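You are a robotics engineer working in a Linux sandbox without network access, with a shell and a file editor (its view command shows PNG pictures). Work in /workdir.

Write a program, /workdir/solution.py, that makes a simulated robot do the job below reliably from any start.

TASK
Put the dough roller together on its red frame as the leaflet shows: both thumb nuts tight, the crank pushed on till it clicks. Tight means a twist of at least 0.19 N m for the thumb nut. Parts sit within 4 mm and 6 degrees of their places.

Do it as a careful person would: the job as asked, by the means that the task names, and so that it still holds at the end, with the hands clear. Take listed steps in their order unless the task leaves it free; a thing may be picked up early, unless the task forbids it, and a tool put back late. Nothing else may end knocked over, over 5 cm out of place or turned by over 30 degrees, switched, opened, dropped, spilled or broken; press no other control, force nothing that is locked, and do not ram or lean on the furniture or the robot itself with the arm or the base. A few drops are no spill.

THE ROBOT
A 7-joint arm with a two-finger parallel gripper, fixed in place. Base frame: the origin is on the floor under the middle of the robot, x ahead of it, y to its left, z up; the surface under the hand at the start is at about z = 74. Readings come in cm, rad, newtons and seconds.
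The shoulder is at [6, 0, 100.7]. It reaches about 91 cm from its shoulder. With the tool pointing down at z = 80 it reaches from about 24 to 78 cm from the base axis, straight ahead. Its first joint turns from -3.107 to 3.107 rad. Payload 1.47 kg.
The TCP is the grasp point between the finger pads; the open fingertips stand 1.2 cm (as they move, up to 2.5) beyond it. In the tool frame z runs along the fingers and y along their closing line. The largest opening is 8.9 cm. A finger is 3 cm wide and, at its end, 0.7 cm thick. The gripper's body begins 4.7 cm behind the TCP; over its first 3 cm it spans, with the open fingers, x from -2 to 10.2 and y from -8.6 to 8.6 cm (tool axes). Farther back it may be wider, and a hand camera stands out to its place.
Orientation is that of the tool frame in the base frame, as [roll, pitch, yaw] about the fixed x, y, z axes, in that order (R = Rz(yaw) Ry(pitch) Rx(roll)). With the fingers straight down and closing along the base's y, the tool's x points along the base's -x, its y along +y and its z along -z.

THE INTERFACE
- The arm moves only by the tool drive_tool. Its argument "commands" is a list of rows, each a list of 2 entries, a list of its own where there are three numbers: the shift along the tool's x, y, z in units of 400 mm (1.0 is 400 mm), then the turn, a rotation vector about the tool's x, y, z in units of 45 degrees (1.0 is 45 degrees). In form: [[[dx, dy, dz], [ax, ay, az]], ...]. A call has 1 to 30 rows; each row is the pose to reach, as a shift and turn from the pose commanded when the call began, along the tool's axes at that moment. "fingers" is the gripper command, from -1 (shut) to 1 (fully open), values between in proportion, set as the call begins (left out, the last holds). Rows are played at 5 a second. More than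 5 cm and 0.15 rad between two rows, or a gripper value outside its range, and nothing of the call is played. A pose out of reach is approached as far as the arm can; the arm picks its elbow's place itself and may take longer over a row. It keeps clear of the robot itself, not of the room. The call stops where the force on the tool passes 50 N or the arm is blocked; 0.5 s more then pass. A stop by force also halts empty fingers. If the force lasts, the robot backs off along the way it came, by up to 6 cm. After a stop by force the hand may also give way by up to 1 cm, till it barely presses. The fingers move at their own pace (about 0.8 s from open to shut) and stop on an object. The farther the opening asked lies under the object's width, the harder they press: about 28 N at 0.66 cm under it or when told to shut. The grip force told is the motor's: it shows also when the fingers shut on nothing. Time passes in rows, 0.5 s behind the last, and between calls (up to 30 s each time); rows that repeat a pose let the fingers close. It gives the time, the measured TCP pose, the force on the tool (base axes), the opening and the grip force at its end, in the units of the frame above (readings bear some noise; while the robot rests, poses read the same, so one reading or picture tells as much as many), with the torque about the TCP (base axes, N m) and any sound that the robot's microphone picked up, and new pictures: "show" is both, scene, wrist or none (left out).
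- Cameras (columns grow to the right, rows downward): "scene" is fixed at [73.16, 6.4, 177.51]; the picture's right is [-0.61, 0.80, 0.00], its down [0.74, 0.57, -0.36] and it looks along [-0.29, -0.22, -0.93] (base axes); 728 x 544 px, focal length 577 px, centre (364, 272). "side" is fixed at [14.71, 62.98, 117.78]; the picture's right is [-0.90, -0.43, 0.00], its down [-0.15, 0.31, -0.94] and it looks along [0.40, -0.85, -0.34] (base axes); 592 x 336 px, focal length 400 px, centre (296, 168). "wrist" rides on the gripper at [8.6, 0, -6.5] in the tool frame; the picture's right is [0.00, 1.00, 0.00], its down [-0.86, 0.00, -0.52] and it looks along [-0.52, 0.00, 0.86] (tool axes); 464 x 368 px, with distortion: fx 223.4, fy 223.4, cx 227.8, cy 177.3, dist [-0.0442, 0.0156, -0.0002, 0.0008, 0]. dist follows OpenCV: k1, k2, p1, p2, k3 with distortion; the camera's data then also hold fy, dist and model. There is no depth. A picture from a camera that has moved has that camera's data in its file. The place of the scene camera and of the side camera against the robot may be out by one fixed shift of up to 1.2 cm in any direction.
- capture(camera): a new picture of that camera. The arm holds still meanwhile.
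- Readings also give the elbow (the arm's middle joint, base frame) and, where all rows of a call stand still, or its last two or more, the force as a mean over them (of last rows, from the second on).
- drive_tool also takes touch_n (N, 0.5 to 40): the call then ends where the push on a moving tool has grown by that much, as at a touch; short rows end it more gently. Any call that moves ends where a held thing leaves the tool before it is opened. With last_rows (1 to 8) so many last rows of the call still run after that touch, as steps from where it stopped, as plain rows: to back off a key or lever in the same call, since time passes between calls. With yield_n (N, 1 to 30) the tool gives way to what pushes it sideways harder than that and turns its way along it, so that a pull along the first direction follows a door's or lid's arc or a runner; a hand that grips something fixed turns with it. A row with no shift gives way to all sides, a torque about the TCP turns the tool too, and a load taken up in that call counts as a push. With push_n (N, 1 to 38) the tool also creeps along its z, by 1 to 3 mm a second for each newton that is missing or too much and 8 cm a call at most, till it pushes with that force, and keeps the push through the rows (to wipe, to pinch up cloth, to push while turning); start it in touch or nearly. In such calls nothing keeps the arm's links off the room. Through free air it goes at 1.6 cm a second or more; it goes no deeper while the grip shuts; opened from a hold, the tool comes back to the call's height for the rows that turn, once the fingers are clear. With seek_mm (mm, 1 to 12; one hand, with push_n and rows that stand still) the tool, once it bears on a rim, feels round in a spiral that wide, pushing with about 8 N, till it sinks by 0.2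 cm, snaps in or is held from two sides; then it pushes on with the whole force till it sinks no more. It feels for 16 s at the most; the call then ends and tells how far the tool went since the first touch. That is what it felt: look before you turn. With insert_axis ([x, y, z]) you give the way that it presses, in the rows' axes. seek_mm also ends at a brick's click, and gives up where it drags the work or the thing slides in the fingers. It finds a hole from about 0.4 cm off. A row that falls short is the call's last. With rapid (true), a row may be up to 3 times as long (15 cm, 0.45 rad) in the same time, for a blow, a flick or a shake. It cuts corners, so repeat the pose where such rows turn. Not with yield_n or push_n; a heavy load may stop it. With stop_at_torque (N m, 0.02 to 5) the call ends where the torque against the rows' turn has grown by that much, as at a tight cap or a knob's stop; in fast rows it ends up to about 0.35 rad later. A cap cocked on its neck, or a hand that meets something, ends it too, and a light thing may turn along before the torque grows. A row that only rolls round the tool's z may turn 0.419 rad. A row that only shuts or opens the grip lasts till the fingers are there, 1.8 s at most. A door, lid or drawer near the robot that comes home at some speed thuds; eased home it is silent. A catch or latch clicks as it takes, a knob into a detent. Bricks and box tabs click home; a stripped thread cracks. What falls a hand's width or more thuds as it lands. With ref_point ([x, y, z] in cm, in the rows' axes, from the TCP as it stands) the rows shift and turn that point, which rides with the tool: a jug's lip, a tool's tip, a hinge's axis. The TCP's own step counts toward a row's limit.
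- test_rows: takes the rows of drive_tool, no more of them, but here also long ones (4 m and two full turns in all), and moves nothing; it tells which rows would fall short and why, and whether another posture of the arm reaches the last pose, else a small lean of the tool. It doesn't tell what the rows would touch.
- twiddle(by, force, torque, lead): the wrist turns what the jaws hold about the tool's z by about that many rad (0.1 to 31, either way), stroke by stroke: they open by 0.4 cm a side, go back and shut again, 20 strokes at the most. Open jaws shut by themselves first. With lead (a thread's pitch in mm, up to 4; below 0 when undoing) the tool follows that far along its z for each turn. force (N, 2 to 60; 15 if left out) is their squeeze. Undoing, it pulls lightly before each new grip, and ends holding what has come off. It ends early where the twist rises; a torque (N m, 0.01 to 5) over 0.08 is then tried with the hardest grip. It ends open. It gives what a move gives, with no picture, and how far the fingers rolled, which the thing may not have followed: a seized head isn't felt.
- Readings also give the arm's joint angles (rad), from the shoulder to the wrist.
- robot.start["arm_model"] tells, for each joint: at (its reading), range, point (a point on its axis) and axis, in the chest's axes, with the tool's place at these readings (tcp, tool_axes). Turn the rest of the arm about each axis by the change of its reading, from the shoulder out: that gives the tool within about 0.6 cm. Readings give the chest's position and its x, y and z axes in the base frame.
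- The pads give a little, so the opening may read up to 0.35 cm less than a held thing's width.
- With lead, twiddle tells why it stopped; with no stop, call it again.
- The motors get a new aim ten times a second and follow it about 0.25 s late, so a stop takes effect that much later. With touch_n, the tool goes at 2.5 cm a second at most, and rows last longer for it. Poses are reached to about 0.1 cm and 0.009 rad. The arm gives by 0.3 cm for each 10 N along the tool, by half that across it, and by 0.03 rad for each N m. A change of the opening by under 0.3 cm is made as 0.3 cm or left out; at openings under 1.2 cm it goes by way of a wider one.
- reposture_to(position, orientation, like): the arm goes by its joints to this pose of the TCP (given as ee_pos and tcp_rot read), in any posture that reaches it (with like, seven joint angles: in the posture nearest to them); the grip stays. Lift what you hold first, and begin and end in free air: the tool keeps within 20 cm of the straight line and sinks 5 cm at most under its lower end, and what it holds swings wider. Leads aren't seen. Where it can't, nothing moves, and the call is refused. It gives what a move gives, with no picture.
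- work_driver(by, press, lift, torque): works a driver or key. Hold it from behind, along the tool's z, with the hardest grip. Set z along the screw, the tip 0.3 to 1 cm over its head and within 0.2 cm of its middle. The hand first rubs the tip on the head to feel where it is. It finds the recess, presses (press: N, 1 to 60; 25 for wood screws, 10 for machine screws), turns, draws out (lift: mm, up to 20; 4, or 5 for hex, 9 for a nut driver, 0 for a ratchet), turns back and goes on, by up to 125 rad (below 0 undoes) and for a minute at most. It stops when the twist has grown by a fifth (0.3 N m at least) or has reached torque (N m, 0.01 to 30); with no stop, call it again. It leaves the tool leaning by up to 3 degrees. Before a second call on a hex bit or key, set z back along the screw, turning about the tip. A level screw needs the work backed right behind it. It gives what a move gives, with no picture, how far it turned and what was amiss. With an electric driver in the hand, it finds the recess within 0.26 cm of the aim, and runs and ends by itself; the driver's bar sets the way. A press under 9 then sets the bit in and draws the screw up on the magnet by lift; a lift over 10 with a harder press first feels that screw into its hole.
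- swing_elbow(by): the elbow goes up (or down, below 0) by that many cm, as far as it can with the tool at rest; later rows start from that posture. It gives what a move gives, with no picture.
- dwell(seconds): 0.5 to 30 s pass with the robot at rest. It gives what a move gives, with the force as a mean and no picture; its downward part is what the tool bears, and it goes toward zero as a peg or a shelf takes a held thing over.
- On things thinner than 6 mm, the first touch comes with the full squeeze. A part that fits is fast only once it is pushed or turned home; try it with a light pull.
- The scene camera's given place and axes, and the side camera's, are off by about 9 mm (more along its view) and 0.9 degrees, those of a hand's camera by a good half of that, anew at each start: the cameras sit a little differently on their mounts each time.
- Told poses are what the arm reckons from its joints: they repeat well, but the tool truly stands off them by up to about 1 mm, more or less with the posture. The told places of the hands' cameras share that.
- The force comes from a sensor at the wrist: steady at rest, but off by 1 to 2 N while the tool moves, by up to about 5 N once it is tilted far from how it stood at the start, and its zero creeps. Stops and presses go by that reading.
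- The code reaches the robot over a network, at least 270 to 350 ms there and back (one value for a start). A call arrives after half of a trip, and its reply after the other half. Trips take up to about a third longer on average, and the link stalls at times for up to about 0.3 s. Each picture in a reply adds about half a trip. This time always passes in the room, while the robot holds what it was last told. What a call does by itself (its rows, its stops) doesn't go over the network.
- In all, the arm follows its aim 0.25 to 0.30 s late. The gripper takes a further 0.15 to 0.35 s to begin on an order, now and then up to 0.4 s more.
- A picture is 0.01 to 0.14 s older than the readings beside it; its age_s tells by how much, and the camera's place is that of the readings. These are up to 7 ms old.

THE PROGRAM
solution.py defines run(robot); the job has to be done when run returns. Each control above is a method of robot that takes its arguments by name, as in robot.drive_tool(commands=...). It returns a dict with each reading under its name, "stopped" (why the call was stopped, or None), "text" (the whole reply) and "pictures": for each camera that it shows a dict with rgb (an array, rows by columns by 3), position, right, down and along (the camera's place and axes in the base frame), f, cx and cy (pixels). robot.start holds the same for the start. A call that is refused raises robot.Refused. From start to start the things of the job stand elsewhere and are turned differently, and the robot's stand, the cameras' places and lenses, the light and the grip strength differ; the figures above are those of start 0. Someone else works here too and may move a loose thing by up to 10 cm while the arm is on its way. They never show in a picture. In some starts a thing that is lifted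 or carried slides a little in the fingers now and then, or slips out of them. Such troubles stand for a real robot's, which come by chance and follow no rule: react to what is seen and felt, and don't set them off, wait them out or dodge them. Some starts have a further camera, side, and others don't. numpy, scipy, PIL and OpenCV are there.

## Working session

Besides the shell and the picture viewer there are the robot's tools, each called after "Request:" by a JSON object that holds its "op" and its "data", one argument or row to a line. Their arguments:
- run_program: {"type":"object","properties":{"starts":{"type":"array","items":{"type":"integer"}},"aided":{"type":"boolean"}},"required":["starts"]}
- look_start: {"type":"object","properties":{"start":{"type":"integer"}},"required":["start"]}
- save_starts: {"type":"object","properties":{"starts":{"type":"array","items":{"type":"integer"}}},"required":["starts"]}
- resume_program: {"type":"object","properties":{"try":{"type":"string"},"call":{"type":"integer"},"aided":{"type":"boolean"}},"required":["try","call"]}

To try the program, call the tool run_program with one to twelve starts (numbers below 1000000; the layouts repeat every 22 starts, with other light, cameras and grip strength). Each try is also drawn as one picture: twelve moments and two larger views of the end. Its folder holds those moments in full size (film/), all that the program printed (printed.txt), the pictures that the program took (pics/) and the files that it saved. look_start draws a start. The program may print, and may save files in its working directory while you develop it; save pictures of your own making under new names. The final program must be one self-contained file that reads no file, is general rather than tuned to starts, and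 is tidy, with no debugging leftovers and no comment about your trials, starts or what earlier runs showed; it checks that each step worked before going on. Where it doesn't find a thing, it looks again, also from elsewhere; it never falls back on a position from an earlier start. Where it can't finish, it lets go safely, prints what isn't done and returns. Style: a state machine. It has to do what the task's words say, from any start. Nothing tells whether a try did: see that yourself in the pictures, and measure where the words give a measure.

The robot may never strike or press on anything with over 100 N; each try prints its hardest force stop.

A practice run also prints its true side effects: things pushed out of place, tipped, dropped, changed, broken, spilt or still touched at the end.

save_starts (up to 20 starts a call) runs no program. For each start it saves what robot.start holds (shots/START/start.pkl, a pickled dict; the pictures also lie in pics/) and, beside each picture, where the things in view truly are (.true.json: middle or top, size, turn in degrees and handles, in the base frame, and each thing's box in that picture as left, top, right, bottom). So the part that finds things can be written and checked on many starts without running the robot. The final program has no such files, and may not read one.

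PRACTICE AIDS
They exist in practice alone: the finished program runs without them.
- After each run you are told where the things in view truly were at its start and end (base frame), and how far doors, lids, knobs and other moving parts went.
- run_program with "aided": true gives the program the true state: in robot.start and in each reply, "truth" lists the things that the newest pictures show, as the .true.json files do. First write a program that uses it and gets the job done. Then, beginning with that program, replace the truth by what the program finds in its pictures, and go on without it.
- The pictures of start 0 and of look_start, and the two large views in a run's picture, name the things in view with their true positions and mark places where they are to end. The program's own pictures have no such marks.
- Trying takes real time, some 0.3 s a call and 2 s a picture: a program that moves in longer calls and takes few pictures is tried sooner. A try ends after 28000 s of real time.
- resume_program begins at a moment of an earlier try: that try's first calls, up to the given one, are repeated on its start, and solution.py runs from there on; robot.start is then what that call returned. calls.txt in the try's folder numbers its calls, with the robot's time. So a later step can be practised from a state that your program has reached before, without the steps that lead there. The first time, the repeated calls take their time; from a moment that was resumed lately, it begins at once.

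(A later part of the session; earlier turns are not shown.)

```bash
cd /workdir; cat src/f_survey.py src/g_grasp.py
```

```text
# ---------------------------------------------------------------- finding things

def remounted(picture, T, x):
    """Where a thing at T would seem to be if the camera sat otherwise on its mount by x."""
    return picture.pose @ inverse(pose(x[:3], x[3:6])) @ inverse(picture.pose) @ T


def spot_frame(pictures):
    """The rough place of the frame, as the largest red patch on the table; None if there is none."""
    overhead = Overhead(pictures, [], (50, 0), (45, 70), 0.5)
    red = cv2.blur(overhead.layer(TABLE + 2, "red")[1].astype(np.float32), (29, 29))
    return overhead.grid[np.unravel_index(red.argmax(), red.shape)] if red.max() > 0.45 else None


def measure_frame(bench, near, views):
    """Finds the frame's pose and the true mount of the hand's camera together, from views all round."""
    guesses = [T for p in views for T in Overhead([p], [], near, (18, 18), 0.3).candidates(FRAME, FRAME.lyings[0], 1)]
    if len(guesses) < 3:
        return False
    yaw = np.angle(np.exp(4j * np.array([yaw_of(T) for T in guesses])).sum()) / 4
    middle = np.median([T[:2, 3] for T in guesses], axis=0)
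    T = max((flat(*middle, yaw + k * np.pi / 2) for k in range(4)),
            key=lambda T: sum(p.tint_at("white", apply(T, LABEL), [(FRAME.shape, raised(T, -0.1))]) or 0 for p in views))
    sightings = [(p, FRAME.shape, lambda x, p=p: remounted(p, slid(T, x[6:]), x), []) for p in views]
    x = fit(sightings, (0.5, 0.5, 0.5, 0.01, 0.01, 0.01, 1, 1, 0.1), (8, 6, 4, 3, 2, 1.5, 1.5, 1.5))
    if min(p.support(FRAME.shape, place(x), [])[0] for p, _, place, _ in sightings) < 0.3:
        return False
    bench.arm.mounts["wrist"] = bench.arm.mounts["wrist"] @ pose(x[:3], x[3:6])
    bench.frame = slid(T, x[6:])
    return True


def find_leaflet(bench, pictures):
    """The pose of the leaflet, which stands behind the frame."""
    slope = pose(turn=(0, -LEAFLET_SLOPE, 0))
    guesses = np.array([bench.frame @ flat(x, y, yaw * DEG, 0) @ slope
                        for x in np.arange(14, 36, 1.0) for y in np.arange(-18, 18, 1.5) for yaw in range(-12, 13, 2)])
    rim, inward = LEAFLET.points[::3], np.cross(Z, LEAFLET.tangents[::3]) * -0.9
    score = np.zeros(len(guesses))
    for picture in pictures:
        level, seen = picture.plain.mean(axis=2), picture.uncovered([(FRAME.shape, bench.frame)])
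        inner, outer = (picture.project(points @ guesses[:, :3, :3].transpose(0, 2, 1) + guesses[:, None, :3, 3])
                        for points in (rim + inward, rim - inward))
        step = np.clip(sample(level, inner) - sample(level, outer), -0.2, 0.2)
        score += (step * sample(seen, inner) * sample(seen, outer)).mean(axis=1)
    T = guesses[score.argmax()]
    return slid(T, fit([(p, LEAFLET, lambda x: slid(T, x), bench.fixtures()) for p in pictures], (1, 1, 0.05), (5, 3, 2)))


def on_ground(bench, part, T):
    """The pose T, which is one on the table, set on whatever lies under it."""
    under = [(FRAME.shape, bench.frame, 0.65)] + [(*p.body, 1.0) for p in bench.parts
                                                  if p.kind in (BOARD, PLATE) and p.loose and p is not part and p.pose[2, 2] > 0.9]
    T = at_height(T, TABLE + part.kind.lying_of(T).pose[2, 3])
    for shape, U, height in under:
        if shape.distance(apply(inverse(U), [(*T[:2, 3], TABLE + 0.45)]))[0] < 0:
            return raised(T, height)
    return T


def sighting(bench, part, T, pictures, reaches=(3, 2, 1.5, 1.5)):
    """A guess at a loose part's pose, refined, and how sure it is."""
    bodies = bench.bodies(part)
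    T = settle_on_table(part.kind, on_ground(bench, part, T), pictures, bodies, reaches)
    if any(gap(part.kind.shape, T, *body, 0.1) < -0.3 for body in bodies if body[0] is not ROLLER_REST):
        return T, 0.0
    return T, rate(part.kind, T, pictures, bodies)


def find_part(bench, part, pictures, middle, half, tumbled=False):
    """Looks for a part on a stretch of the table: lying as it was laid out, or else in any way."""
    kind, part.pose = part.kind, None
    overhead = Overhead(pictures, bench.bodies(), middle, half, 0.2 if max(half) > 8 else 0.1)
    guesses = [T for lying in kind.lyings[:None if tumbled else 1] for T in overhead.candidates(kind, lying, 2)]
    found = [sighting(bench, part, T, pictures) for T in guesses]
    T, sure = max(found, key=lambda f: f[1], default=(None, 0))
    if sure < 0.75 or max(half) < 40: print(f"  find {kind.name[:9]}", [(f[0][:3, 3].round(1).tolist(), kind.lyings.index(kind.lying_of(f[0])), round(f[1], 2)) for f in sorted(found, key=lambda f: -f[1])[:4]])  # DEV
    if sure > 0.55:
        part.pose = part.last_seen = T
    return sure


def refresh(bench, picture):
    """Brings what is known of the loose parts in view up to date; those that have gone are sought nearby."""
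    for part in bench.parts:
        if not part.loose or part is bench.held:
            continue
        lying = part.kind.lying_of(part.pose)
        if part.pose[2, 3] > TABLE + lying.pose[2, 3] + 2:
            continue
        was, sharpness = part.pose, picture.sharpness(part.pose[:3, 3])
        if sharpness < 6.5 or picture.support(*part.body, bench.bodies(part))[1] < 0.75:
            continue
        T, sure = sighting(bench, part, was, [picture])
        if sure < 0.9 or sharpness > 11:
            stance = flat(*was[:2, 3], 0)
            near = span(-0.6, 0.6, 1.5 / sharpness)
            turns = span(-0.12, 0.12, 0.04) if part.kind.period else (0,)
            T, sure = track(part.kind, was, stance, (near, near, (0,), (0,), (0,), turns),
                            (1, 1, 1e-6, 1e-6, 1e-6, 0.3 if part.kind.period else 1e-6), [picture], bench.bodies(part))
        print(f"  see {part.kind.name[:9]} moved {apart(T, was):.2f} sure {sure:.2f}") if sure < 0.7 or apart(T, was) > 0.3 else 0  # DEV
        if sure > 0.55:
            part.pose = part.last_seen = T
        elif sharpness > 8:
            find_part(bench, part, [picture], was[:2, 3], (14, 14), lying is not part.kind.lyings[0])


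def overview(bench, target, distance, twist=np.pi):
    """A picture of a place on the table from above it, taken as near to this twist and distance as can be."""
    arm = bench.arm
    bearing = arm.polar(flat(*target[:2], 0))[0]
    outward = np.array([np.cos(bearing), np.sin(bearing)])
    for extra, turn, lean in itertools.product((0, 5, 10, 16), (0, 0.5, 1), span(0, 40, 8) * DEG):
        T = bench.viewpoint(target, distance + extra, bearing + twist + turn * (np.pi - twist), lean * outward)
        if arm.reaches(T) and bench.clearance(T, FULL_OPENING, bench.bodies()) > 1.5:
            return bench.look(T, FULL_OPENING)
    return bench.look(arm.unpolar(np.array([bearing, 60, TABLE + 32, np.pi, 0.3, 0])), FULL_OPENING)


def examine(bench, part, place):
    """Looks closely at a part from two sides, to tell in which way it lies."""
    target = np.array([*place[:2], TABLE + 1])
    twists = (125 * DEG, 235 * DEG)[::1 if bench.arm.posture()[3] < np.pi else -1]
    reach = norm(part.kind.shape.hi.max(axis=0) - part.kind.shape.lo.min(axis=0))
    views = [overview(bench, target, 15 + 0.6 * reach, twist) for twist in twists]
    find_part(bench, part, views, target[:2], (5, 5), tumbled=True)
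    if part.pose is not None: DEBUG.extend((p, [part.body]) for p in views)  # DEV
    part.tumbled = part.pose is None


def seek(bench, part):
    """Looks for a missing part, first where it was last, then all over the table."""
    places = [apply(bench.frame, (x, y, 0)) for x, y in ((-16, -38), (12, -40), (13, -8), (-16, -8), (-14, 24), (12, 24))]
    if part.last_seen is not None:
        places.sort(key=lambda place: norm(place - part.last_seen[:3, 3]))
        places.insert(0, at_height(part.last_seen, TABLE)[:3, 3])
    for place in places:
        for twists in ((np.pi,), (105 * DEG, 255 * DEG))[:2 if part.last_seen is not None else 1]:
            views = [overview(bench, place, 30, twist) for twist in twists]
            for other in bench.parts:
                if other.pose is None and (other is part or not other.tumbled):
                    find_part(bench, other, views, place[:2], (24, 24), other.tumbled)
            if part.pose is not None:
                return
    part.tumbled = True
    raise Setback("the %s is not to be seen" % part.kind.name)


def survey(bench, attempt):
    """Finds the frame, the leaflet and the loose parts."""
    arm = bench.arm
    near = spot_frame([arm.picture("scene"), arm.picture("wrist")])
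    for bearing in (0, -0.7, 0.7):
        if near is None:
            picture = bench.look(arm.unpolar(np.array([bearing, 48, TABLE + 36, np.pi, 0, 0])), FULL_OPENING)
            near = spot_frame([picture, arm.picture("scene")])
    if near is None:
        raise Setback("the frame is not to be seen")
    bench.frame = flat(*near, 0)
    bearing = arm.polar(bench.frame)[0]
    twists = np.array([25, 115, 205, 295] if arm.posture()[3] < np.pi else [335, 245, 155, 65]) * DEG
    if abs(arm.reply["joint angles"][2]) > 0.5:
        bench.untangle(bearing, twists[0])
    views = [bench.look(bench.viewpoint(np.r_[near, TABLE + 7], 29 + attempt, bearing + twist), FULL_OPENING) for twist in twists]
    if not measure_frame(bench, near, views):
        raise Setback("the frame could not be measured")
    bench.leaflet = find_leaflet(bench, views)
    views += [overview(bench, apply(bench.frame, (x, y, 0)), 34) for x, y in ((4, -33), (0, 24))]
    reach = abs(bench.frame[:2, :2]) @ (32, 46)
    for part in bench.parts:
        find_part(bench, part, views, apply(bench.frame, (0, -7, 0))[:2], reach)
    rollers = [part.pose for part in bench.parts if part.kind in (LONG_ROLLER, SHORT_ROLLER) and part.loose]
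    if len(rollers) == 2:
        bench.rest = at_height(between(*rollers, 0.5), TABLE)
# ---------------------------------------------------------------- taking and putting down

class Pinch:
    """A way to take a lying part: where the fingertips end, the tool's yaw and the width between the pads."""

    def __init__(self, tip, yaw, width):
        self.tip, self.yaw, self.width = np.array(tip, float), yaw, width

    def tool(self, lean=0.0, askew=0.0, ahead=None):
        """The tool's pose, leaned about the closing line, with the middle of the fingertips `ahead` of the tip."""
        if ahead is None:
            ahead = 1.5 * (np.cos(lean) - max(0.2, 1 - abs(lean) / (31 * DEG)))
        upright = tool_pose((0, 0, 0), self.yaw + askew)
        T = upright @ pose(turn=(0, lean, 0))
        middle = self.tip + np.sign(lean) * ahead * upright[:3, 0] + 1.5 * abs(np.sin(lean)) * Z
        return shifted(T, middle - apply(T, tip_length(self.width) * Z))


def both_ways(tip, yaw, width):
    return [Pinch(tip, yaw, width), Pinch(np.multiply(tip, (-1, -1, 1)), yaw + np.pi, width)]


def all_round(tip, width):
    return [Pinch(tip, yaw * DEG, width) for yaw in range(0, 360, 15)]


def fitting_options(part, lying):
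    """The pinches, with the tool's poses, from which a part can go straight to its seat."""
    kind, height, side = part.kind, lying.pose[2, 3], lying.pose[0, 0]
    if kind is BOARD:
        face = lying.pose[1, 2]
        across, height = (-1.3, 9.35) if part.bound_for[0] > 0 else (0.9, 8.95)
        pinch = Pinch((face * across, 0, height), np.arctan2(0, face), 1.0)
        return [(pinch, pinch.tool(15 * DEG, ahead=0), None, 0.0)]
    if kind in (LONG_ROLLER, SHORT_ROLLER):
        pinches = [Pinch((0, 1.0, height - 0.8), -np.pi / 2, 3.2)]
    else:
        pinches = {BRASS: both_ways((0, 0, 0.6), 0, 1.9), SPACER: both_ways((0, 0, 2.15), 0, 1.9),
                   TOP_BLOCK: both_ways((0, 0, 1.2), 0, 1.9), PLATE: both_ways((0, 0, 0.2), np.pi / 2, 5.4),
                   NUT: all_round((0, 0, 0.4), 2.6), CRANK: [Pinch((side * CRANK_ARM, -1.9, 0.25), np.pi / 2, 1.7)]}[kind]
    return [(pinch, pinch.tool(), None, 0.0) for pinch in pinches]


def extent(kind, lying):
    return abs(lying.pose[:3, :3]) @ (kind.shape.hi.max(axis=0) - kind.shape.lo.min(axis=0))


def fetching_pinches(kind, lying):
    """The pinches by which a part can be moved on the table."""
    (width, length, _), height, side = extent(kind, lying), lying.pose[2, 3], lying.pose[0, 0]
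    if kind in (LONG_ROLLER, SHORT_ROLLER):
        return [Pinch((0, y, height - 0.8), v * np.pi / 2, 3.2) for v in (-1, 1) for y in (0.7, -1.5, 3)]
    if kind is BOARD and not lying.flips:
        return both_ways((0, 0, 9.0), 0, 1.0)
    if kind in (BOARD, PLATE):
        return [p for y in (0, -2, 2, -4, 4) for p in both_ways((0, y, 0.15), np.pi / 2, width)]
    if kind is CRANK:
        return [Pinch((side * CRANK_ARM, -1.9, 0.2), v * np.pi / 2, 1.7) for v in (-1, 1)] \
            + [Pinch((side * 0.2, HUB_LENGTH / 2, 0.2), yaw, HUB_LENGTH) for yaw in (0, np.pi)]
    if kind is NUT and lying.flips != 1:
        return all_round((0, 0, 0.2), 2.6) + all_round((0, 0, 0.85), 2.6)
    return [p for z in (0.25, 0.9) for s in (0, -0.8, 0.8)
            for p in both_ways((s, 0, z), 0, length) + both_ways((0, s / 2, z), np.pi / 2, width)]


class Grasp:
    """The tool's pose on a part, the opening to come with, and the part's attitude for putting it down again."""

    def __init__(self, width, tool, opening, attitude=None, askew=0.0):
        self.width, self.tool, self.opening, self.attitude, self.askew = width, tool, opening, attitude, askew


def approach_room(bench, part, T, opening):
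    """The hand's least distance to other things on its way straight down to T."""
    if apply(T, hand_shape(opening).points)[:, 2].min() < TABLE - 0.05:
        return 0.0
    bodies, room = bench.bodies(part), 1.0
    for height in (0, 2.5, 5, 8):
        room = bench.clearance(raised(T, height), opening, bodies, room) if room > 0 else room
    return room


def first_free(bench, part, where, options, slack):
    """The first of the options (pinch, tool, attitude, askew) that is in reach and has room, as a Grasp."""
    lying = part.kind.lying_of(where).pose
    stance = where @ inverse(lying)
    options = [option for option in options if bench.arm.reaches(stance @ option[1], slack)
               and not any(abs(stance @ option[1] - T).max() < 0.5 for T in bench.shunned)][:400]
    for spare, room in ((1.5, 0.7), (1.0, 0.35), (0.7, 0.15)):
        for pinch, tool, attitude, askew in options:
            opening = min(pinch.width + spare + 3.2 * abs(np.sin(askew)), FULL_OPENING)
            if approach_room(bench, part, stance @ tool, opening) >= room:
                return Grasp(pinch.width, inverse(lying) @ tool, opening, attitude, askew)
    return None


def righting_options(kind, lying):
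    """Leaning pinches from which a tipped part can be turned a quarter toward upright and set down."""
    for pinch in fetching_pinches(kind, lying):
        for lean, roll in ((52 * DEG, -1), (-28 * DEG, 1)):
            axis = pinch.tool()[:3, 1]
            rolled = kind.lying_of(pose(turn=axis * roll * np.pi / 2) @ lying.pose)
            depth = abs(pinch.tool()[:3, 0]) @ extent(kind, lying) / 2 if kind is not NUT or lying.flips == 1 else 1.3
            if rolled.flips < lying.flips and norm(pinch.tip) < 0.3:
                tool = pinch.tool(lean, ahead=depth + 0.2 - 1.5 * np.cos(lean))
                yield pinch, tool, pose(turn=axis * roll * 80 * DEG) @ lying.pose, 0.0


def standing_options():
    """Leaning pinches near the end of a flat board, from which it can be stood on its other end."""
    for lean, (end, standing) in itertools.product((34, 26, 42, -24, -14, -4), zip((1, -1), BOARD.lyings[1:])):
        pinch = Pinch((0, end * 4.0, 0.15), end * np.sign(lean) * np.pi / 2, 5.0)
        yield pinch, pinch.tool(lean * DEG), standing.pose, 0.0


def useful_grasp(bench, part, where):
    """A grasp that brings the job on: one to fit the part with, or to turn it toward the way it has to lie for that."""
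    kind, arm = part.kind, bench.arm
    lying = kind.lying_of(where)
    stance = where @ inverse(lying.pose)
    if lying.flips:
        options = standing_options() if kind is BOARD else righting_options(kind, lying)
        options = [o for o in options if arm.bend(stance @ o[1]) > 8 * DEG and arm.polar(stance @ o[1])[4] > -30 * DEG]
    else:
        options = sorted(fitting_options(part, lying), key=lambda o: abs(arm.polar(stance @ o[1])[3] - np.pi))
    return first_free(bench, part, where, options, 1.2)


def fetching_grasp(bench, part):
    """Any grasp that takes the part where it lies, as upright and as square as may be; or None."""
    lying = part.kind.lying_of(part.pose)
    stance, options = part.pose @ inverse(lying.pose), []
    askews = (0,) if part.kind is NUT else (0, -10, 10, -20, 20)
    for pinch, askew, lean in itertools.product(fetching_pinches(part.kind, lying), askews, range(-48, 49, 4)):
        tool = pinch.tool(lean * DEG, askew * DEG)
        if bench.arm.slack(stance @ tool) > 0.8:
            _, _, _, twist, _, sideways = bench.arm.polar(stance @ tool)
            cost = abs(lean) + 1.2 * abs(askew) + 20 * abs(sideways) + 5 * abs(twist - np.pi)
            options.append((cost + 6 * norm(pinch.tip) + 2 * pinch.width, (pinch, tool, lying.pose, askew * DEG)))
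    return first_free(bench, part, part.pose, [option for _, option in sorted(options, key=lambda o: o[0])], 0.8)


def pick(bench, part, grasp):
    """Goes down on the part from above it, shuts the fingers and lifts it a little."""
    arm, T = bench.arm, part.pose @ grasp.tool
    arm.follow(arm.line(raised(T, 3.2)), grasp.opening)
    if not arm.follow(arm.line(T, 0.5), touch_n=4):
        bench.shunned.append(T)
        raise Setback("the fingers met something on their way down")
    arm.drive([T] * 5, 0, show="wrist")
    if not -0.5 < arm.opening - grasp.width < 0.3 + 4.2 * abs(grasp.askew):
        arm.grip(grasp.opening)
        part.tumbled = bench.fumbled is part
        bench.fumbled = part
        raise Setback("the fingers did not get hold of the " + part.kind.name)
    stance = flat(*apply(T, tip_length(grasp.width) * Z)[:2], yaw_of(T))
    squared = stance @ pose(turn=(0, 0, grasp.askew)) @ inverse(stance) @ part.pose
    near, yaw = span(-0.4, 0.4, 0.1), 0.05 if part.kind.period else 1e-6
    turns = np.linspace(0, -grasp.askew, 9 if grasp.askew else 1)
    part.pose, sure = track(part.kind, squared, stance, (near, near, (0,), (0,), (0,), turns),
                            (0.3, 0.3, 1e-6, 1e-6, 1e-6, yaw), [arm.picture()], bench.bodies(part))
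    print(f"  took {(inverse(stance) @ part.pose)[:2, 3].round(2) - (inverse(stance) @ squared)[:2, 3].round(2)} sure {sure:.2f} w {arm.opening}")  # DEV
    DEBUG.append((arm.picture(), [part.body]))  # DEV
    bench.held, bench.in_hand, arm.holding = part, inverse(arm.at) @ part.pose, grasp.width
    bench.lay = part.kind.lying_of(part.pose).pose
    arm.follow(arm.line(arm.pulled_in(raised(T, 4), 0.6)))


def measure_hold(bench, picture):
    """Sees how the held part sits in the fingers, which may have let it slide or swing."""
    kind, was = bench.held.kind, picture.tool @ bench.in_hand
    pads = picture.tool @ pose((0, 0, tip_length(bench.arm.holding) - 0.6))
    spans = (span(-0.5, 0.5, 0.1), span(-0.4, 0.4, 0.1), span(-0.2, 0.6, 0.1), (0,), span(-0.12, 0.12, 0.04), (0,))
    T, sure = track(kind, was, pads, spans, (0.2, 0.2, 0.1, 0.01, 0.05, 0.01), [picture], bench.fixtures())
    bench.in_hand = inverse(picture.tool) @ T
    D = inverse(pads) @ T @ inverse(was) @ pads  # DEV
    print(f"  hold {D[:3, 3].round(2)} {(turn_of(D) / DEG).round(1)} sure {sure:.2f} w {bench.arm.opening}")  # DEV
    DEBUG.append((picture, [(kind.shape, T)]))  # DEV


def let_go(bench, spare, *way):
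    """Opens the fingers a little and takes the hand away, by these shifts from where it is."""
    arm, part, width = bench.arm, bench.held, max(bench.arm.holding, bench.arm.opening)
    part.pose = part.last_seen = arm.at @ bench.in_hand
    bench.held = arm.holding = None
    arm.grip(width + spare, 5)
    path = [arm.aim]
    for shift in way:
        path += arm.line(arm.pulled_in(shifted(arm.aim, shift), 0.6), 2.0 if shift[2] > 1 else 0.5, path[-1])
    arm.follow(path[1:])


def note_loss(bench):
    """Marks the part that has left the fingers as lying anyhow near here, and opens the fingers again."""
    arm, part, width = bench.arm, bench.held, bench.arm.holding
    part.pose, part.last_seen, part.tumbled = None, arm.at @ bench.in_hand, True
    print("  lost at", (inverse(bench.frame) @ part.last_seen)[:3, 3].round(1), "#", arm.robot.calls())  # DEV
    bench.held = arm.holding = None
    arm.grip(width + 0.6)


def set_on_table(bench, T):
    """The held part's pose T at the height where the part, or else the hand, comes down on the table."""
    hand = apply(T @ inverse(bench.in_hand), hand_shape(bench.arm.holding).points)
    own = apply(T, bench.held.kind.shape.outline(apply(inverse(T), T[:3, 3] + (1e3, 1e3, 0)))[0])
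    return raised(T, TABLE - min(own[:, 2].min(), hand[:, 2].min() - 0.1))


def free_spot(bench, attitude):
    """A pose on the table, in this attitude, at which the held part can be put down and be taken again."""
    arm, part = bench.arm, bench.held
    lying = part.kind.lying_of(attitude)
    flipping = norm(turn_of(attitude @ inverse(lying.pose))) > 0.05
    level = set_on_table(bench, raised(attitude, TABLE))
    tool = level @ inverse(bench.in_hand)
    lean = np.arccos(np.clip(-tool[2, 2], -1, 1))
    pointing, facing = np.arctan2(tool[1, 2], tool[0, 2]), yaw_of(tool)
    if flipping or lying.pose is not bench.lay:
        turns = [turn * DEG - pointing for turn in (-90, 90)]
    elif lean > 0.3:
        turns = [turn * DEG - pointing for turn in (0, -25, 25, -55, 55, -90, 90)]
    else:
        turns = [turn * DEG - facing for turn in (0, -45, 45, -90, 90)]
    spots, bodies, awkward = [], bench.bodies(part), flipping or lying.flips or part.kind is BOARD
    for x, y in itertools.product(span(-22, 18, 2.5), span(-46, 34, 2.5)):
        place = apply(bench.frame, (x, y, 0))
        bearing, radius = arm.polar(pose(place))[:2]
        best = 54 if awkward else 68 if lean > 0.3 else np.clip(radius, 45, 66)
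        for rank, turn in enumerate(turns if 42 < radius < 69 else ()):
            cost = norm(place - part.pose[:3, 3]) + 2 * abs(radius - best) + 2.5 * rank
            spots.append((cost, flat(*place[:2], bearing + turn, 0) @ level))
    for room in (5, 3) if awkward else (2.5, 1.2):
        for _, spot in sorted(spots, key=lambda s: s[0]):
            T = spot @ inverse(bench.in_hand)
            if arm.reaches(T) and all(gap(part.kind.shape, spot, *body, room) >= room for body in bodies) \
                    and approach_room(bench, part, T, arm.holding + 1.2) > 0.8 \
                    and (flipping or useful_grasp(bench, part, spot)):
                return spot
    raise Setback("there is no free place on the table")


def put_down(bench, attitude):
    """Sets the held part on a free place of the table."""
    arm, part = bench.arm, bench.held
    spot = free_spot(bench, attitude)
    measure_hold(bench, bench.look(raised(spot, 3) @ inverse(bench.in_hand)))
    T = set_on_table(bench, spot) @ inverse(bench.in_hand)
    arm.follow(arm.line(raised(T, 1.0)))
    arm.follow(arm.line(raised(T, -0.3), 0.25), touch_n=3)
    let_go(bench, 1.2, 5 * Z)
    part.pose = at_height(spot, TABLE + part.kind.lying_of(spot).pose[2, 3])
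    part.tumbled = norm(turn_of(attitude @ inverse(part.kind.lying_of(attitude).pose))) > 0.05
```

```bash
cd /workdir; cat src/h_fitting.py src/i_job.py; cat tmp/rec.py
```

```text
# ---------------------------------------------------------------- fitting the parts

class Step:
    """One step of the leaflet: a kind of part, its place on the frame and the tool's attitudes there, the best first."""

    def __init__(self, kind, place, attitudes, method):
        self.kind, self.place, self.attitudes, self.method = kind, np.array(place, float), attitudes, method
        self.seat, self.done = None, False

    def is_seat(self, T):
        """Whether a pose in the frame's axes is the seat; rollers and the crank may turn about their axles."""
        axes = (Y,) if self.kind in (LONG_ROLLER, SHORT_ROLLER, CRANK) else (Z,) if self.kind is NUT else (Y, Z)
        askew = max(norm((T - self.seat)[:3, :3] @ axis) for axis in axes)
        return apart(T, self.seat) < (0.4 if self.kind is CRANK else 0.3) and askew < 4.5 * DEG


def seat_in_reach(bench, step):
    """The held part's seat in the frame's own axes, turned so that the arm can put it there."""
    for attitude in step.attitudes:
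        held = attitude @ bench.in_hand
        turn = np.arctan2(-held[0, 1], held[1, 1])
        seat = pose(step.place, (0, 0, turn - wrap(turn, step.kind.period) if step.kind.period else turn))
        if held[2, 2] < 0:
            seat = seat @ pose(turn=(0, np.pi, 0))
        if bench.arm.reaches(bench.frame @ seat @ inverse(bench.in_hand)):
            return seat
    raise Setback("the seat is out of reach")


def frame_in_view(bench, picture):
    """The frame's pose as this picture has it, which takes out what the arm errs by in this posture."""
    held = [(bench.held.kind.shape, picture.tool @ bench.in_hand)] if bench.held else []
    bodies = [part.body for part in bench.parts if part.fitted] + held
    x = fit([(picture, FRAME.shape, lambda x: slid(bench.frame, x), bodies)], (0.05, 0.05, 0.002), (3, 2, 1.5, 1.5))
    print(f"  frame {x[:2].round(2)} {x[2] / DEG:.2f}")  # DEV
    DEBUG[-1][1].append((FRAME.shape, slid(bench.frame, x))) if DEBUG[-1][0] is picture else 0  # DEV
    return slid(bench.frame, x)


def line_up(bench, seat, way):
    """Brings the held part along `way`, offsets from its seat, and looks; returns the tool's pose that seats it."""
    arm = bench.arm
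    stops = [bench.frame @ shifted(seat, offset) @ inverse(bench.in_hand) for offset in way]
    path = bench.route(stops[0], arm.opening)
    for T in stops[1:]:
        path += [path[-1]] + arm.line(T, 1.0, path[-1])
    if not arm.follow(path + path[-1:], show="wrist"):
        raise Setback("the arm was held up on its way")
    picture = arm.picture()
    measure_hold(bench, picture)
    return frame_in_view(bench, picture) @ seat @ inverse(bench.in_hand)


def lower(bench, goal, height, touch=4):
    """Lowers the tool to a height above the goal, or till it touches; tells the height reached."""
    arm = bench.arm
    arm.follow(arm.line(raised(arm.aim, goal[2, 3] + height - arm.at[2, 3]), 0.45), touch_n=touch)
    print(f"  lowered {(arm.at[:3, 3] - goal[:3, 3]).round(2)} want {height:.2f} F {arm.force}")  # DEV
    return arm.at[2, 3] - goal[2, 3]


def feel_in(bench, goal, push=8, way=-Z):
    """Feels round for the opening that the held part bears on."""
    arm = bench.arm
    arm.drive([arm.aim] * 3, push_n=push, seek_mm=3, insert_axis=(arm.aim[:3, :3].T @ way).tolist())
    arm.aim = arm.at
    print(f"  felt {(arm.at[:3, 3] - goal[:3, 3]).round(2)} F {arm.force}", arm.reply.get("heard"), (arm.reply["stopped"] or "")[:70])  # DEV


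def insert(bench, goal, entry, height):
    """Lowers the held part from just above its entry to a height over its seat."""
    bench.arm.trim(raised(goal, entry + 0.35))
    for _ in range(3):
        if lower(bench, goal, height) < max(height, 0) + 0.25:
            return
        feel_in(bench, goal)
    raise Setback("the %s does not go in" % bench.held.kind.name)


def slide_in_block(bench, step):
    entry = POST_TOP - step.place[2]
    goal = line_up(bench, step.seat, np.outer((entry + 3.2, entry + 0.7), Z))
    lowest_tips = {BRASS: 7.75, SPACER: 9.0, TOP_BLOCK: 12.45}[step.kind]
    insert(bench, goal, entry, max(0.0, TABLE + lowest_tips + tip_length(bench.arm.holding) - goal[2, 3]))
    let_go(bench, 0.7, (TABLE + 19 - bench.arm.at[2, 3]) * Z)


def lay_in_roller(bench, step):
    entry = STUD_TOP - step.place[2]
    goal = line_up(bench, step.seat, np.outer((entry + 3.2, entry + 0.7), Z))
    insert(bench, goal, entry, -0.2)
    let_go(bench, 0.9, (TABLE + 19 - bench.arm.at[2, 3]) * Z)


def put_on_plate(bench, step):
    entry = STUD_TOP - step.place[2]
    goal = line_up(bench, step.seat, np.outer((entry + 2.5, entry + 0.8), Z))
    insert(bench, goal, entry, -0.2)
    let_go(bench, 1.0, 5 * Z)


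def lay_on_board(bench, step):
    """Beside its seat the rollers leave no room for a finger, so the board is held flat between the fingers by one end.
    It goes on the far pin first, and comes down on the near pin as the fingers open."""
    arm, out = bench.arm, np.sign(step.place[0])
    rim = pose((step.place[0], -PEG_Y - 0.68, PEG_FOOT))
    hooked = rim @ pose(turn=(7 * DEG, 0, 0)) @ inverse(rim) @ shifted(step.seat, -0.05 * Y)
    goal = line_up(bench, hooked, [(out * 3, 0, 7), (out * 3, 0, 1.5)])
    arm.follow(arm.line(raised(goal, 1.3), 0.8), touch_n=4)
    arm.trim(raised(goal, 1.2), 3)
    lower(bench, goal, -0.05)
    rest, back = arm.aim, -arm.aim[:3, 2]
    free = arm.follow(arm.line(shifted(rest, 0.6 * bench.frame[:3, 1]), 0.1), touch_n=3.5)
    print(f"  pulled {(inverse(bench.frame)[:3, :3] @ (arm.at - goal)[:3, 3]).round(2)} F {arm.force} w {arm.opening} {free}")  # DEV
    if free:
        arm.follow(arm.line(raised(arm.aim, 1.5), 0.5))
        raise Setback("the feed board does not go on its pin")
    arm.drive([rest], show="wrist")
    DEBUG.append((arm.picture(), [(BOARD.shape, arm.at @ bench.in_hand), (FRAME.shape, bench.frame)]))  # DEV
    let_go(bench, 0.8, 2.5 * back, 2.5 * back + 9 * Z)


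def nudge_board(bench, step, seen):
    """Turns a board that lies on top of one pin about the other one, by a push on its outer edge."""
    arm, out = bench.arm, np.sign(step.place[0])
    high = max(apply(inverse(bench.frame) @ seen, np.outer((-PEG_Y, PEG_Y), Y)), key=lambda hole: hole[2])
    outward = out * (high[0] - step.place[0])
    y = np.sign(high[1]) * (PEG_Y if outward > 0 else -5.45)
    start, end = (bench.frame @ tool_pose((out * (PEG_X + 4.0 + room), y, PEG_FOOT + 0.25 + tip_length(0)), np.pi)
                  for room in (max(outward, 0) + 0.8, -0.35))
    bench.travel(raised(start, 6), 0)
    arm.follow(arm.line(start, 1.0), touch_n=3)
    arm.follow(arm.line(end, 0.1), touch_n=2)
    print(f"  nudged {outward:.2f} to {(inverse(bench.frame) @ arm.at)[:3, 3].round(2)} F {arm.force} {(arm.reply['stopped'] or '')[:30]}")  # DEV
    arm.follow(arm.line(start) + arm.line(raised(start, 9), 3, start))


def screw_on_nut(bench, step):
    arm = bench.arm
    entry = STUD_TOP - step.place[2]
    goal = line_up(bench, step.seat, np.outer((entry + 2.5, entry + 0.9), Z))
    arm.trim(raised(goal, entry + 0.5))
    lower(bench, goal, -0.2)
    bench.held = arm.holding = None
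    for _ in range(3):
        arm.read(arm.robot.twiddle(by=31, torque=0.3, lead=1.25))
        arm.aim = arm.at
        print(f"  twiddled {(arm.at[:3, 3] - goal[:3, 3]).round(2)}", arm.reply["t"], arm.reply["text"].split("chest axes")[1].splitlines()[1:], arm.reply["stopped"])  # DEV
        DEBUG.append((arm.picture(), []))  # DEV
        if "twist" in arm.reply["text"]:
            break
    arm.follow(arm.line(raised(arm.aim, 5)), 4.5)


def push_on_crank(bench, step):
    arm = bench.arm
    along = bench.frame[:3, 1]
    goal = line_up(bench, step.seat, [(0, -3.6, 9), (0, -3.4, 0), (0, -2.6, 0)])
    arm.trim(shifted(goal, -2.2 * along), 3)
    for _ in range(3):
        left = (goal[:3, 3] - arm.at[:3, 3]) @ along
        arm.follow(arm.line(shifted(arm.aim, along * (left + 0.4)), 0.2), touch_n=6)
        print("  slid", (arm.at[:3, 3] - goal[:3, 3]).round(2), arm.force, arm.reply.get("heard"))  # DEV
        if "heard" not in arm.reply:
            feel_in(bench, goal, 14, along)
        if "heard" in arm.reply:
            return let_go(bench, 2.0, 10 * Z)
    arm.follow(arm.line(shifted(arm.aim, -2.5 * along), 0.3), touch_n=6)
    raise Setback("the crank does not click on")


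def inspect(bench, step):
    """Looks at a part on its seat; tells its pose and how sure the sight is."""
    arm, kind, T = bench.arm, step.kind, bench.frame @ step.seat
    bearing, _, _, twist, _, _ = arm.polar(arm.aim)
    yaw = bearing + twist
    near, none = span(-0.3, 0.3, 0.15), (0,)
    spans, spread = (near, near, span(-0.2, 2, 0.15), none, none, none), (0.2, 0.2, 0.3, 0.05, 0.05, 0.05)
    view = bench.viewpoint(T[:3, 3], 20, yaw)
    if step.method is slide_in_block:
        view = shifted(view, -6 * view[:3, 0] - np.sign(step.place[1]) * 7 * bench.frame[:3, 1])
    if kind is BOARD:
        view = bench.viewpoint(T[:3, 3] - 8 * bench.frame[:3, 0], 20, yaw_of(bench.frame) + np.pi)
        spans = (near[::2], near[::2], (0, 0.45, 0.9), (-0.13, 0, 0.13), (-0.2, 0, 0.2), span(-0.12, 0.12, 0.04))
        spread = (0.3, 0.3, 0.3, 0.1, 0.15, 0.1)
    if kind is CRANK:
        view = bench.viewpoint(apply(bench.frame, step.place - 2 * Z), 22, yaw_of(bench.frame) + np.pi / 2)
        view = shifted(view, 3 * bench.frame[:3, 0])
        T = bench.frame @ pose(step.place, (0, np.pi / 2, 0))
        spans, spread = (none, span(-1.2, 0.3, 0.3), none, none, span(-1.6, 1.6, 0.08), none), (0.05, 0.3, 0.05, 0.01, 0.1, 0.01)
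    picture = bench.look(at_height(view, max(view[2, 3], TABLE + 20.5)), 7)
    U, sure = track(kind, T, T, spans, spread, [picture], bench.fixtures())
    D = inverse(T) @ U  # DEV
    print(f"  seated {D[:3, 3].round(2)} {(turn_of(D) / DEG).round(1)} sure {sure:.2f}")  # DEV
    DEBUG.append((picture, [(kind.shape, U)]))  # DEV
    return U, sure


def leaflet_steps():
    def down(*yaws):
        return [tool_pose((0, 0, 0), yaw * DEG) for yaw in yaws]

    def blocks(kind, z):
        return [Step(kind, (0, y, z), down(180, 0), slide_in_block) for y in (-FORK_Y, FORK_Y)]

    level = [tool_pose((0, 0, 0), np.pi, (0, -np.pi / 2))]
    return [*blocks(BRASS, FORK_FLOOR), Step(LONG_ROLLER, (0, 0, LOWER_AXLE), down(270), lay_in_roller),
            *blocks(SPACER, LOWER_AXLE), Step(SHORT_ROLLER, (0, 0, UPPER_AXLE), down(270), lay_in_roller),
            *blocks(TOP_BLOCK, UPPER_AXLE),
            *(Step(BOARD, (x, 0, PEG_FOOT), level, lay_on_board) for x in (-PEG_X, PEG_X)),
            Step(PLATE, (0, 0, POST_TOP), down(270, 90), put_on_plate),
            *(Step(NUT, (v * STUD_X, -v * FORK_Y, POST_TOP + 1), down(180, 135, 225), screw_on_nut) for v in (1, -1)),
            Step(CRANK, (0, -AXLE_END - 0.1, LOWER_AXLE - AXLE_SAG), down(90), push_on_crank)]
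# ---------------------------------------------------------------- the job

class Job:
    """The state machine: each state does one thing and returns the next state."""

    MOST_STATES, MOST_SETBACKS = 300, 7

    def __init__(self, robot):
        self.bench = Bench(robot)
        self.steps = leaflet_steps()
        self.part = self.grasp = self.setback = None
        self.setbacks = self.jams = self.nudges = 0

    @property
    def step(self):
        return next((step for step in self.steps if not step.done), None)

    def run(self, state):
        for _ in range(self.MOST_STATES):
            try:
                state = state()
            except (Setback, self.bench.arm.robot.Refused) as setback:
                print("setback:", setback)
                self.setback, self.setbacks = setback, self.setbacks + 1
                state = self.recover if self.setbacks <= self.MOST_SETBACKS else None
            if state is None:
                break
        self.leave()

    def survey(self):
        survey(self.bench, self.setbacks)
        return self.choose

    def choose(self):
        """Picks the part for the next step of the leaflet."""
        bench = self.bench
        if bench.leaflet is None:
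            return self.survey
        if self.step is None:
            return None
        parts = [part for part in bench.parts if part.kind is self.step.kind and not part.fitted]
        if self.part not in parts:
            self.part = min(parts, key=lambda p: (not p.tumbled, p.pose is None, p.loose and bench.arm.polar(p.pose)[1]))
        self.part.bound_for = self.step.place
        return self.search if self.part.pose is None or self.part.tumbled else self.approach

    def search(self):
        if self.part.pose is None:
            seek(self.bench, self.part)
        if self.part.tumbled:
            examine(self.bench, self.part, self.part.pose[:3, 3])
        return self.choose

    def approach(self):
        """Goes above the part and makes sure that it still lies there."""
        bench, part = self.bench, self.part
        self.grasp = useful_grasp(bench, part, part.pose) or fetching_grasp(bench, part)
        if self.grasp is None:
            part.tumbled = True
            raise Setback("there is no way to take the " + part.kind.name)
        above = raised(part.pose @ self.grasp.tool, 6)
        print(part.kind.name, "#", bench.arm.robot.calls(), "t", bench.arm.reply["t"], "fit" if self.grasp.attitude is None else "move", (bench.arm.polar(above) * [1 / DEG, 1, 1, 1 / DEG, 1 / DEG, 1 / DEG]).round(), round(self.grasp.opening, 1))  # DEV
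        refresh(bench, bench.look(above, self.grasp.opening))
        if part.pose is None or apart(raised(part.pose @ self.grasp.tool, 6), above) > 1.2:
            return self.choose
        return self.take

    def take(self):
        pick(self.bench, self.part, self.grasp)
        self.jams = 0
        return self.fit if self.grasp.attitude is None else self.shift

    def shift(self):
        """Puts the part down where and how it can be taken for fitting."""
        put_down(self.bench, self.grasp.attitude)
        return self.choose

    def fit(self):
        step = self.step
        step.seat, self.nudges = seat_in_reach(self.bench, step), 0
        step.method(self.bench, step)
        return self.check

    def check(self):
        """Looks whether the part sits on its seat."""
        bench, step, part = self.bench, self.step, self.part
        part.pose = part.last_seen = bench.frame @ step.seat
        part.pose, sure = inspect(bench, step)
        if sure < 0.5:
            part.pose, part.tumbled = None, True
            raise Setback("the %s is not on its seat" % part.kind.name)
        if not step.is_seat(inverse(bench.frame) @ part.pose):
            if part.kind is BOARD and self.nudges < 4:
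                return self.nudge
            raise Setback("the %s does not sit right" % part.kind.name)
        part.fitted = step.done = True
        self.setbacks, bench.shunned = 0, []
        bench.arm.robot.keep(self)  # DEV
        return self.choose

    def nudge(self):
        self.nudges += 1
        nudge_board(self.bench, self.step, self.part.pose)
        return self.check

    def recover(self):
        """Gets the hand clear after a setback and decides where to take up the work again."""
        bench, arm, step = self.bench, self.bench.arm, self.step
        lost = bench.held is not None and isinstance(self.setback, Lost)
        if lost:
            note_loss(bench)
        bench.rise()
        if lost and step.seat is not None and apart(self.part.last_seen, at_height(bench.frame @ step.seat, self.part.last_seen[2, 3])) < 2:
            return self.check
        if bench.held is None:
            return self.choose
        self.jams += 1
        if self.grasp.attitude is None and self.jams < 3:
            return self.fit
        put_down(bench, bench.lay)
        return self.choose

    def leave(self):
        """Lets go of anything still held, takes the hand away and tells what is not done."""
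        bench, arm = self.bench, self.bench.arm
        for last_move in (bench.rise, lambda: bench.held and put_down(bench, bench.lay), bench.withdraw):
            try:
                last_move()
            except (Setback, arm.robot.Refused) as setback:
                print("setback:", setback)
        undone = [step.kind.name for step in self.steps if not step.done]
        print("Not done: " + ", ".join(undone) if undone else "The dough roller is put together.")


# ---- development only
import pickle, time, traceback
class Watchdog(Exception): pass
LIMIT=[420,2100]
class Recorder:
    def __init__(s, robot):
        s._r=robot; s.start=robot.start; s.Refused=robot.Refused; s.log=[]; s.t0=time.time(); s.alarm()
    def __getattr__(s, name):
        def call(**kw):
            if len(s.log)>=LIMIT[0] or time.time()-s.t0>LIMIT[1]: raise Watchdog('limit')
            t=time.time(); r=getattr(s._r,name)(**kw); s.log.append((name,kw,r,time.time()-t))
            if VERBOSE:
                o={k:v for k,v in kw.items() if k!='commands'}
                extra={k:v for k,v in r.items() if k not in ('stopped','text','t','ee_pos','tcp_rot','contact_force','torque','opening','grasp_force','joint angles','elbow',"joints allow a turn about the tool's z of",'chest position','chest axes','pictures','truth','taken','mean force') and not k.startswith('stopped in')}
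                print(f"  #{len(s.log)+BASE}",name[:5],len(kw.get('commands',[])),o,'->',r.get('t'),r.get('ee_pos'),'F',r.get('contact_force'),'w',r.get('opening'),(r.get('stopped') or '')[:70],extra or '')
            return r
        return call
    def alarm(s):
        import signal
        def ring(*a): raise Watchdog('alarm')
        try: signal.signal(signal.SIGALRM,ring); signal.alarm(LIMIT[1]+60)
        except Exception as e: print('no alarm',e)
    def calls(s): return BASE+sum(l[0]!='capture' for l in s.log)
    def keep(s,job):
        b=job.bench
        pickle.dump(dict(call=s.calls(),frame=b.frame,leaflet=b.leaflet,rest=b.rest,mounts=b.arm.mounts,aim=b.arm.aim,shoulder=b.arm.shoulder,
            parts=[(p.pose,p.fitted,p.last_seen,p.tumbled) for p in b.parts],steps=[(t.done,t.seat,None) for t in job.steps]),open(f'state{sum(t.done for t in job.steps):02d}_{s.calls()}.pkl','wb'))
    def save(s):
        pickle.dump((s.start,s.log),open('log.pkl','wb')); print('real',round(time.time()-s.t0),'in calls',round(sum(l[3] for l in s.log)))
VERBOSE=True; BASE=0
DEBUG=[]
def dump_debug():
    for i,(p,bodies) in enumerate(DEBUG[:150]):
        sc=2; im=cv2.resize((255*(np.clip(p.rgb[...,::-1],0,255)/255)**.75).astype('u1'),None,fx=sc,fy=sc,interpolation=cv2.INTER_CUBIC)
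        for k,(sh,T) in enumerate(bodies):
            _,px,_,_=p.edge_samples(sh,T,[b for b in bodies if b[1] is not T])
            for u,v in (px+.5)*sc-.5: cv2.circle(im,(int(round(u)),int(round(v))),0 if k else 1,(255,255,0) if k else (0,255,0),-1)
        cv2.imwrite(f'dbg{i:03d}.jpg',im)
def restore(job,path):
    global BASE
    d=pickle.load(open(path,'rb')); b=job.bench; BASE=d['call']
    b.frame,b.leaflet,b.rest=d['frame'],d['leaflet'],d['rest']; b.arm.mounts.update(d['mounts']); b.arm.aim=d['aim']; b.arm.shoulder=d['shoulder']
    for p,v in zip(b.parts,d['parts']): p.pose,p.fitted,p.last_seen,p.tumbled=v
    for t,(done,seat,k) in zip(job.steps,d['steps']): t.done,t.seat=done,seat
```

```bash
cd /workdir; cat tmp/t17.py tmp/t18.py tmp/t19.py tmp/off.py tmp/ed.py; nproc; free -g
```

```text
from off import *
from kin import Kin
def setup(s):
    st=pickle.load(open(f'/workdir/shots/{s}/start.pkl','rb')); b=Bench(Fake(st)); arm=b.arm
    c=spot_frame([arm.picture('scene'),arm.picture('wrist')]); b.frame=flat(*c,45*DEG if s==16 else 0)
    T=truth(s); used=set()
    lf=[t for t in T if t['name']=='leaflet']
    b.leaflet=b.frame@flat(24,0,0,0)@pose(turn=(0,-LEAFLET_SLOPE,0))
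    for p in b.parts:
        for t in T:
            if t['name']==p.kind.name and tuple(t['centre']) not in used:
                used.add(tuple(t['centre'])); off=90 if p.kind in (BOARD,PLATE,LONG_ROLLER,SHORT_ROLLER) else 0
                p.pose=flat(*t['centre'][:2],(t['yaw']-off)*DEG)@p.kind.lyings[0].pose; break
    r=[p.pose for p in b.parts[:2] if p.loose]
    if len(r)==2: b.rest=at_height(between(*r,.5),TABLE)
    return b,st
def pol(b,T): return (b.arm.polar(T)*[1/DEG,1,1,1/DEG,1/DEG,1/DEG]).round().astype(int)[[1,3,4,5]].tolist()
def goto(b,T):
    path=b.route(T,b.arm.opening); b.arm.aim=b.arm.at=T; b.arm.reply['joint angles'][6]=np.pi-b.arm.polar(T)[3]; return len(path)
def fitall(b,steps):
    for st in steps:
        p=next(p for p in b.parts if p.kind is st.kind and not p.fitted); p.pose=b.frame@pose(st.place); p.fitted=True
if __name__=='__main__':
  for s in range(22):
    b,st=setup(s); arm=b.arm; steps=leaflet_steps(); fitall(b,steps[:8])
    for step in steps[8:10]:
        ps=[p for p in b.parts if p.kind is BOARD and p.loose]
        if not ps: print(s,'unseen'); continue
        part=min(ps,key=lambda p:arm.polar(p.pose)[1]); part.bound_for=step.place; out=[]; t=time.time()
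        try:
          for _ in range(4):
            g=useful_grasp(b,part,part.pose) or fetching_grasp(b,part)
            if g is None: out.append('NONE'); break
            T=part.pose@g.tool; arm.opening=g.opening; goto(b,raised(T,6)); out.append(pol(b,T))
            b.held,b.in_hand,arm.holding,arm.opening=part,inverse(g.tool),g.width,g.width; b.lay=BOARD.lying_of(part.pose).pose; arm.aim=raised(T,4)
            if g.attitude is None:
                seat=seat_in_reach(b,step); o=np.sign(step.place[0]); rim=pose((step.place[0],-PEG_Y-.68,PEG_FOOT)); h=rim@pose(turn=(7*DEG,0,0))@inverse(rim)@seat
                G=b.frame@h@inverse(b.in_hand)
                out+=['fit',goto(b,b.frame@shifted(h,(3*o,0,7))@inverse(b.in_hand)),pol(b,G),round(arm.slack(G),1),round(b.clearance(G,1.8,b.bodies()),2),round(b.headroom(G,1.8,None),1),(inverse(b.frame)@G@pose((0,0,tip_length(1))))[:3,3].round(2).tolist(),seat[2,2]]
                part.pose=b.frame@seat; part.fitted=True; b.held=None; arm.aim=raised(shifted(G,-2.5*G[:3,2]),9)
                out.append(goto(b,at_height(b.viewpoint(part.pose[:3,3]-8*b.frame[:3,0],20,yaw_of(b.frame)+np.pi),TABLE+20.5))); break
            spot=free_spot(b,g.attitude); U=raised(spot,3)@inverse(b.in_hand); out+=[goto(b,U),pol(b,U),'|']
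            part.pose=at_height(spot,TABLE+BOARD.lying_of(spot).pose[2,3]); b.held=None; arm.aim=raised(U,2)
        except Setback as e: out.append(str(e)); b.held=None; part.fitted=True
        print(s,*out,f'{time.time()-t:.1f}s')
from t17 import *
for s in range(22):
    b,st=setup(s); arm=b.arm; out=[]
    for step in leaflet_steps():
        ps=[p for p in b.parts if p.kind is step.kind and p.loose]
        if not ps: out.append('unseen '+step.kind.name); continue
        part=min(ps,key=lambda p:arm.polar(p.pose)[1]); part.bound_for=step.place
        g=useful_grasp(b,part,part.pose) or fetching_grasp(b,part)
        if g is None or arm.polar(part.pose)[1]>76: out.append((part.kind.name,part.pose[:2,3].tolist(),round(arm.polar(part.pose)[1],1),round(wrap(yaw_of(part.pose)-arm.polar(part.pose)[0],np.pi)/DEG),g and (pol(b,part.pose@g.tool),round(g.askew/DEG),round(g.opening,1))))
        part.pose=b.frame@pose(step.place); part.fitted=True
    if out: print(s,*out)
from t17 import *
for s,k in ((6,0),(7,0),(13,1)):
    b,st=setup(s); arm=b.arm; steps=leaflet_steps(); fitall(b,steps[:8])
    part=sorted([p for p in b.parts if p.kind is BOARD],key=lambda p:arm.polar(p.pose)[1])[k]; part.bound_for=steps[8+k].place
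    if k: fitall(b,[steps[8]]) if b.parts[3] is not part else None
    g=useful_grasp(b,part,part.pose); T=part.pose@g.tool; arm.opening=g.opening; goto(b,raised(T,6))
    b.held,b.in_hand,arm.holding,arm.opening=part,inverse(g.tool),g.width,g.width; b.lay=BOARD.lying_of(part.pose).pose; arm.aim=raised(T,4)
    spot=free_spot(b,g.attitude); U=raised(spot,3)@inverse(b.in_hand); load=(BOARD.shape,b.in_hand)
    F=lambda T:(inverse(b.frame)@T)[:3,3].round(1)
    print(s,F(T),pol(b,T),F(U),pol(b,U),[round(b.clearance(V,5,b.bodies(),load=load),2) for V in (arm.aim,U)])
    for knots in list(b.outlines(U))[::4]:
        print([ [round(b.clearance(arm.unpolar(q+(r-q)*t),5,b.bodies(),load=load),1) for t in (0,.25,.5,.75)] for q,r in zip(knots,knots[1:])])
import sys,glob,pickle,time
sys.path.insert(0,'/workdir/tmp')
exec(''.join(open(f).read()+'\n\n' for f in sorted(glob.glob('/workdir/src/*.py'))))
from lay import truth
from mont import mont
np.set_printoptions(precision=3,suppress=True,linewidth=150)
class Fake:
    def __init__(s,start): s.start=start
def load(run,cls=None):
    st,log=pickle.load(open(f'/workdir/runs/{run}/log.pkl','rb'))
    b=(cls or Bench)(Fake(st)); arm=b.arm
    pics=[]
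    for c in ('scene','wrist'):
        if c in st['pictures']: p=arm.picture(c); p.call=0; pics.append(p)
    for i,(n,kw,r,_) in enumerate(log):
        if 'ee_pos' in r: arm.read(r)
        for c in r.get('pictures',{}):
            p=arm.picture(c,r); p.call=i+1; pics.append(p)
    return b,pics,log
def draw(p,bodies,sc=2,hide=(),col=(0,255,0)):
    im=cv2.resize(np.clip(p.rgb[...,::-1],0,255).astype('u1'),None,fx=sc,fy=sc,interpolation=cv2.INTER_CUBIC)
    for sh,T in bodies:
        _,px,_,_=p.edge_samples(sh,T,[h for h in hide if h[1] is not T])
        for u,v in (px+.5)*sc-.5: cv2.circle(im,(int(round(u)),int(round(v))),0 if sc<3 else 1,col,-1)
    return im
def crop(im,p,pt,half,sc):
    u,v=((p.project(np.array(pt))+.5)*sc).astype(int); h=int(half*sc)
    im=np.pad(im,((2*h,2*h),(2*h,2*h),(0,0))); u=np.clip(u,-h,im.shape[1]-3*h)+2*h; v=np.clip(v,-h,im.shape[0]-3*h)+2*h
    return im[v-h:v+h,u-h:u+h].copy()
DEBUG=[]
def prep(run,cls=None):
    b,pics,log=load(run,cls)
    W=[p for p in pics if p.camera=='wrist'][1:]
    c=spot_frame(pics[:2]); measure_frame(b,c,W[:4]); b.leaflet=find_leaflet(b,W[:4])
    return b,{p.call:p for p in W},log
def sub(f,a,b,n=1):
    f='/workdir/src/'+f if '/' not in f else f
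    s=open(f).read(); assert a in s,(f,a); open(f,'w').write(s.replace(a,b,n))
def cut(f,a,b,new):
    f='/workdir/src/'+f if '/' not in f else f
    s=open(f).read(); i=s.index(a); j=s.index(b,i+1) if b else len(s); open(f,'w').write(s[:i]+new+s[j:])
2
               total        used        free      shared  buff/cache   available
Mem:               3           0           3           0           0           3
Swap:              0           0           0
```

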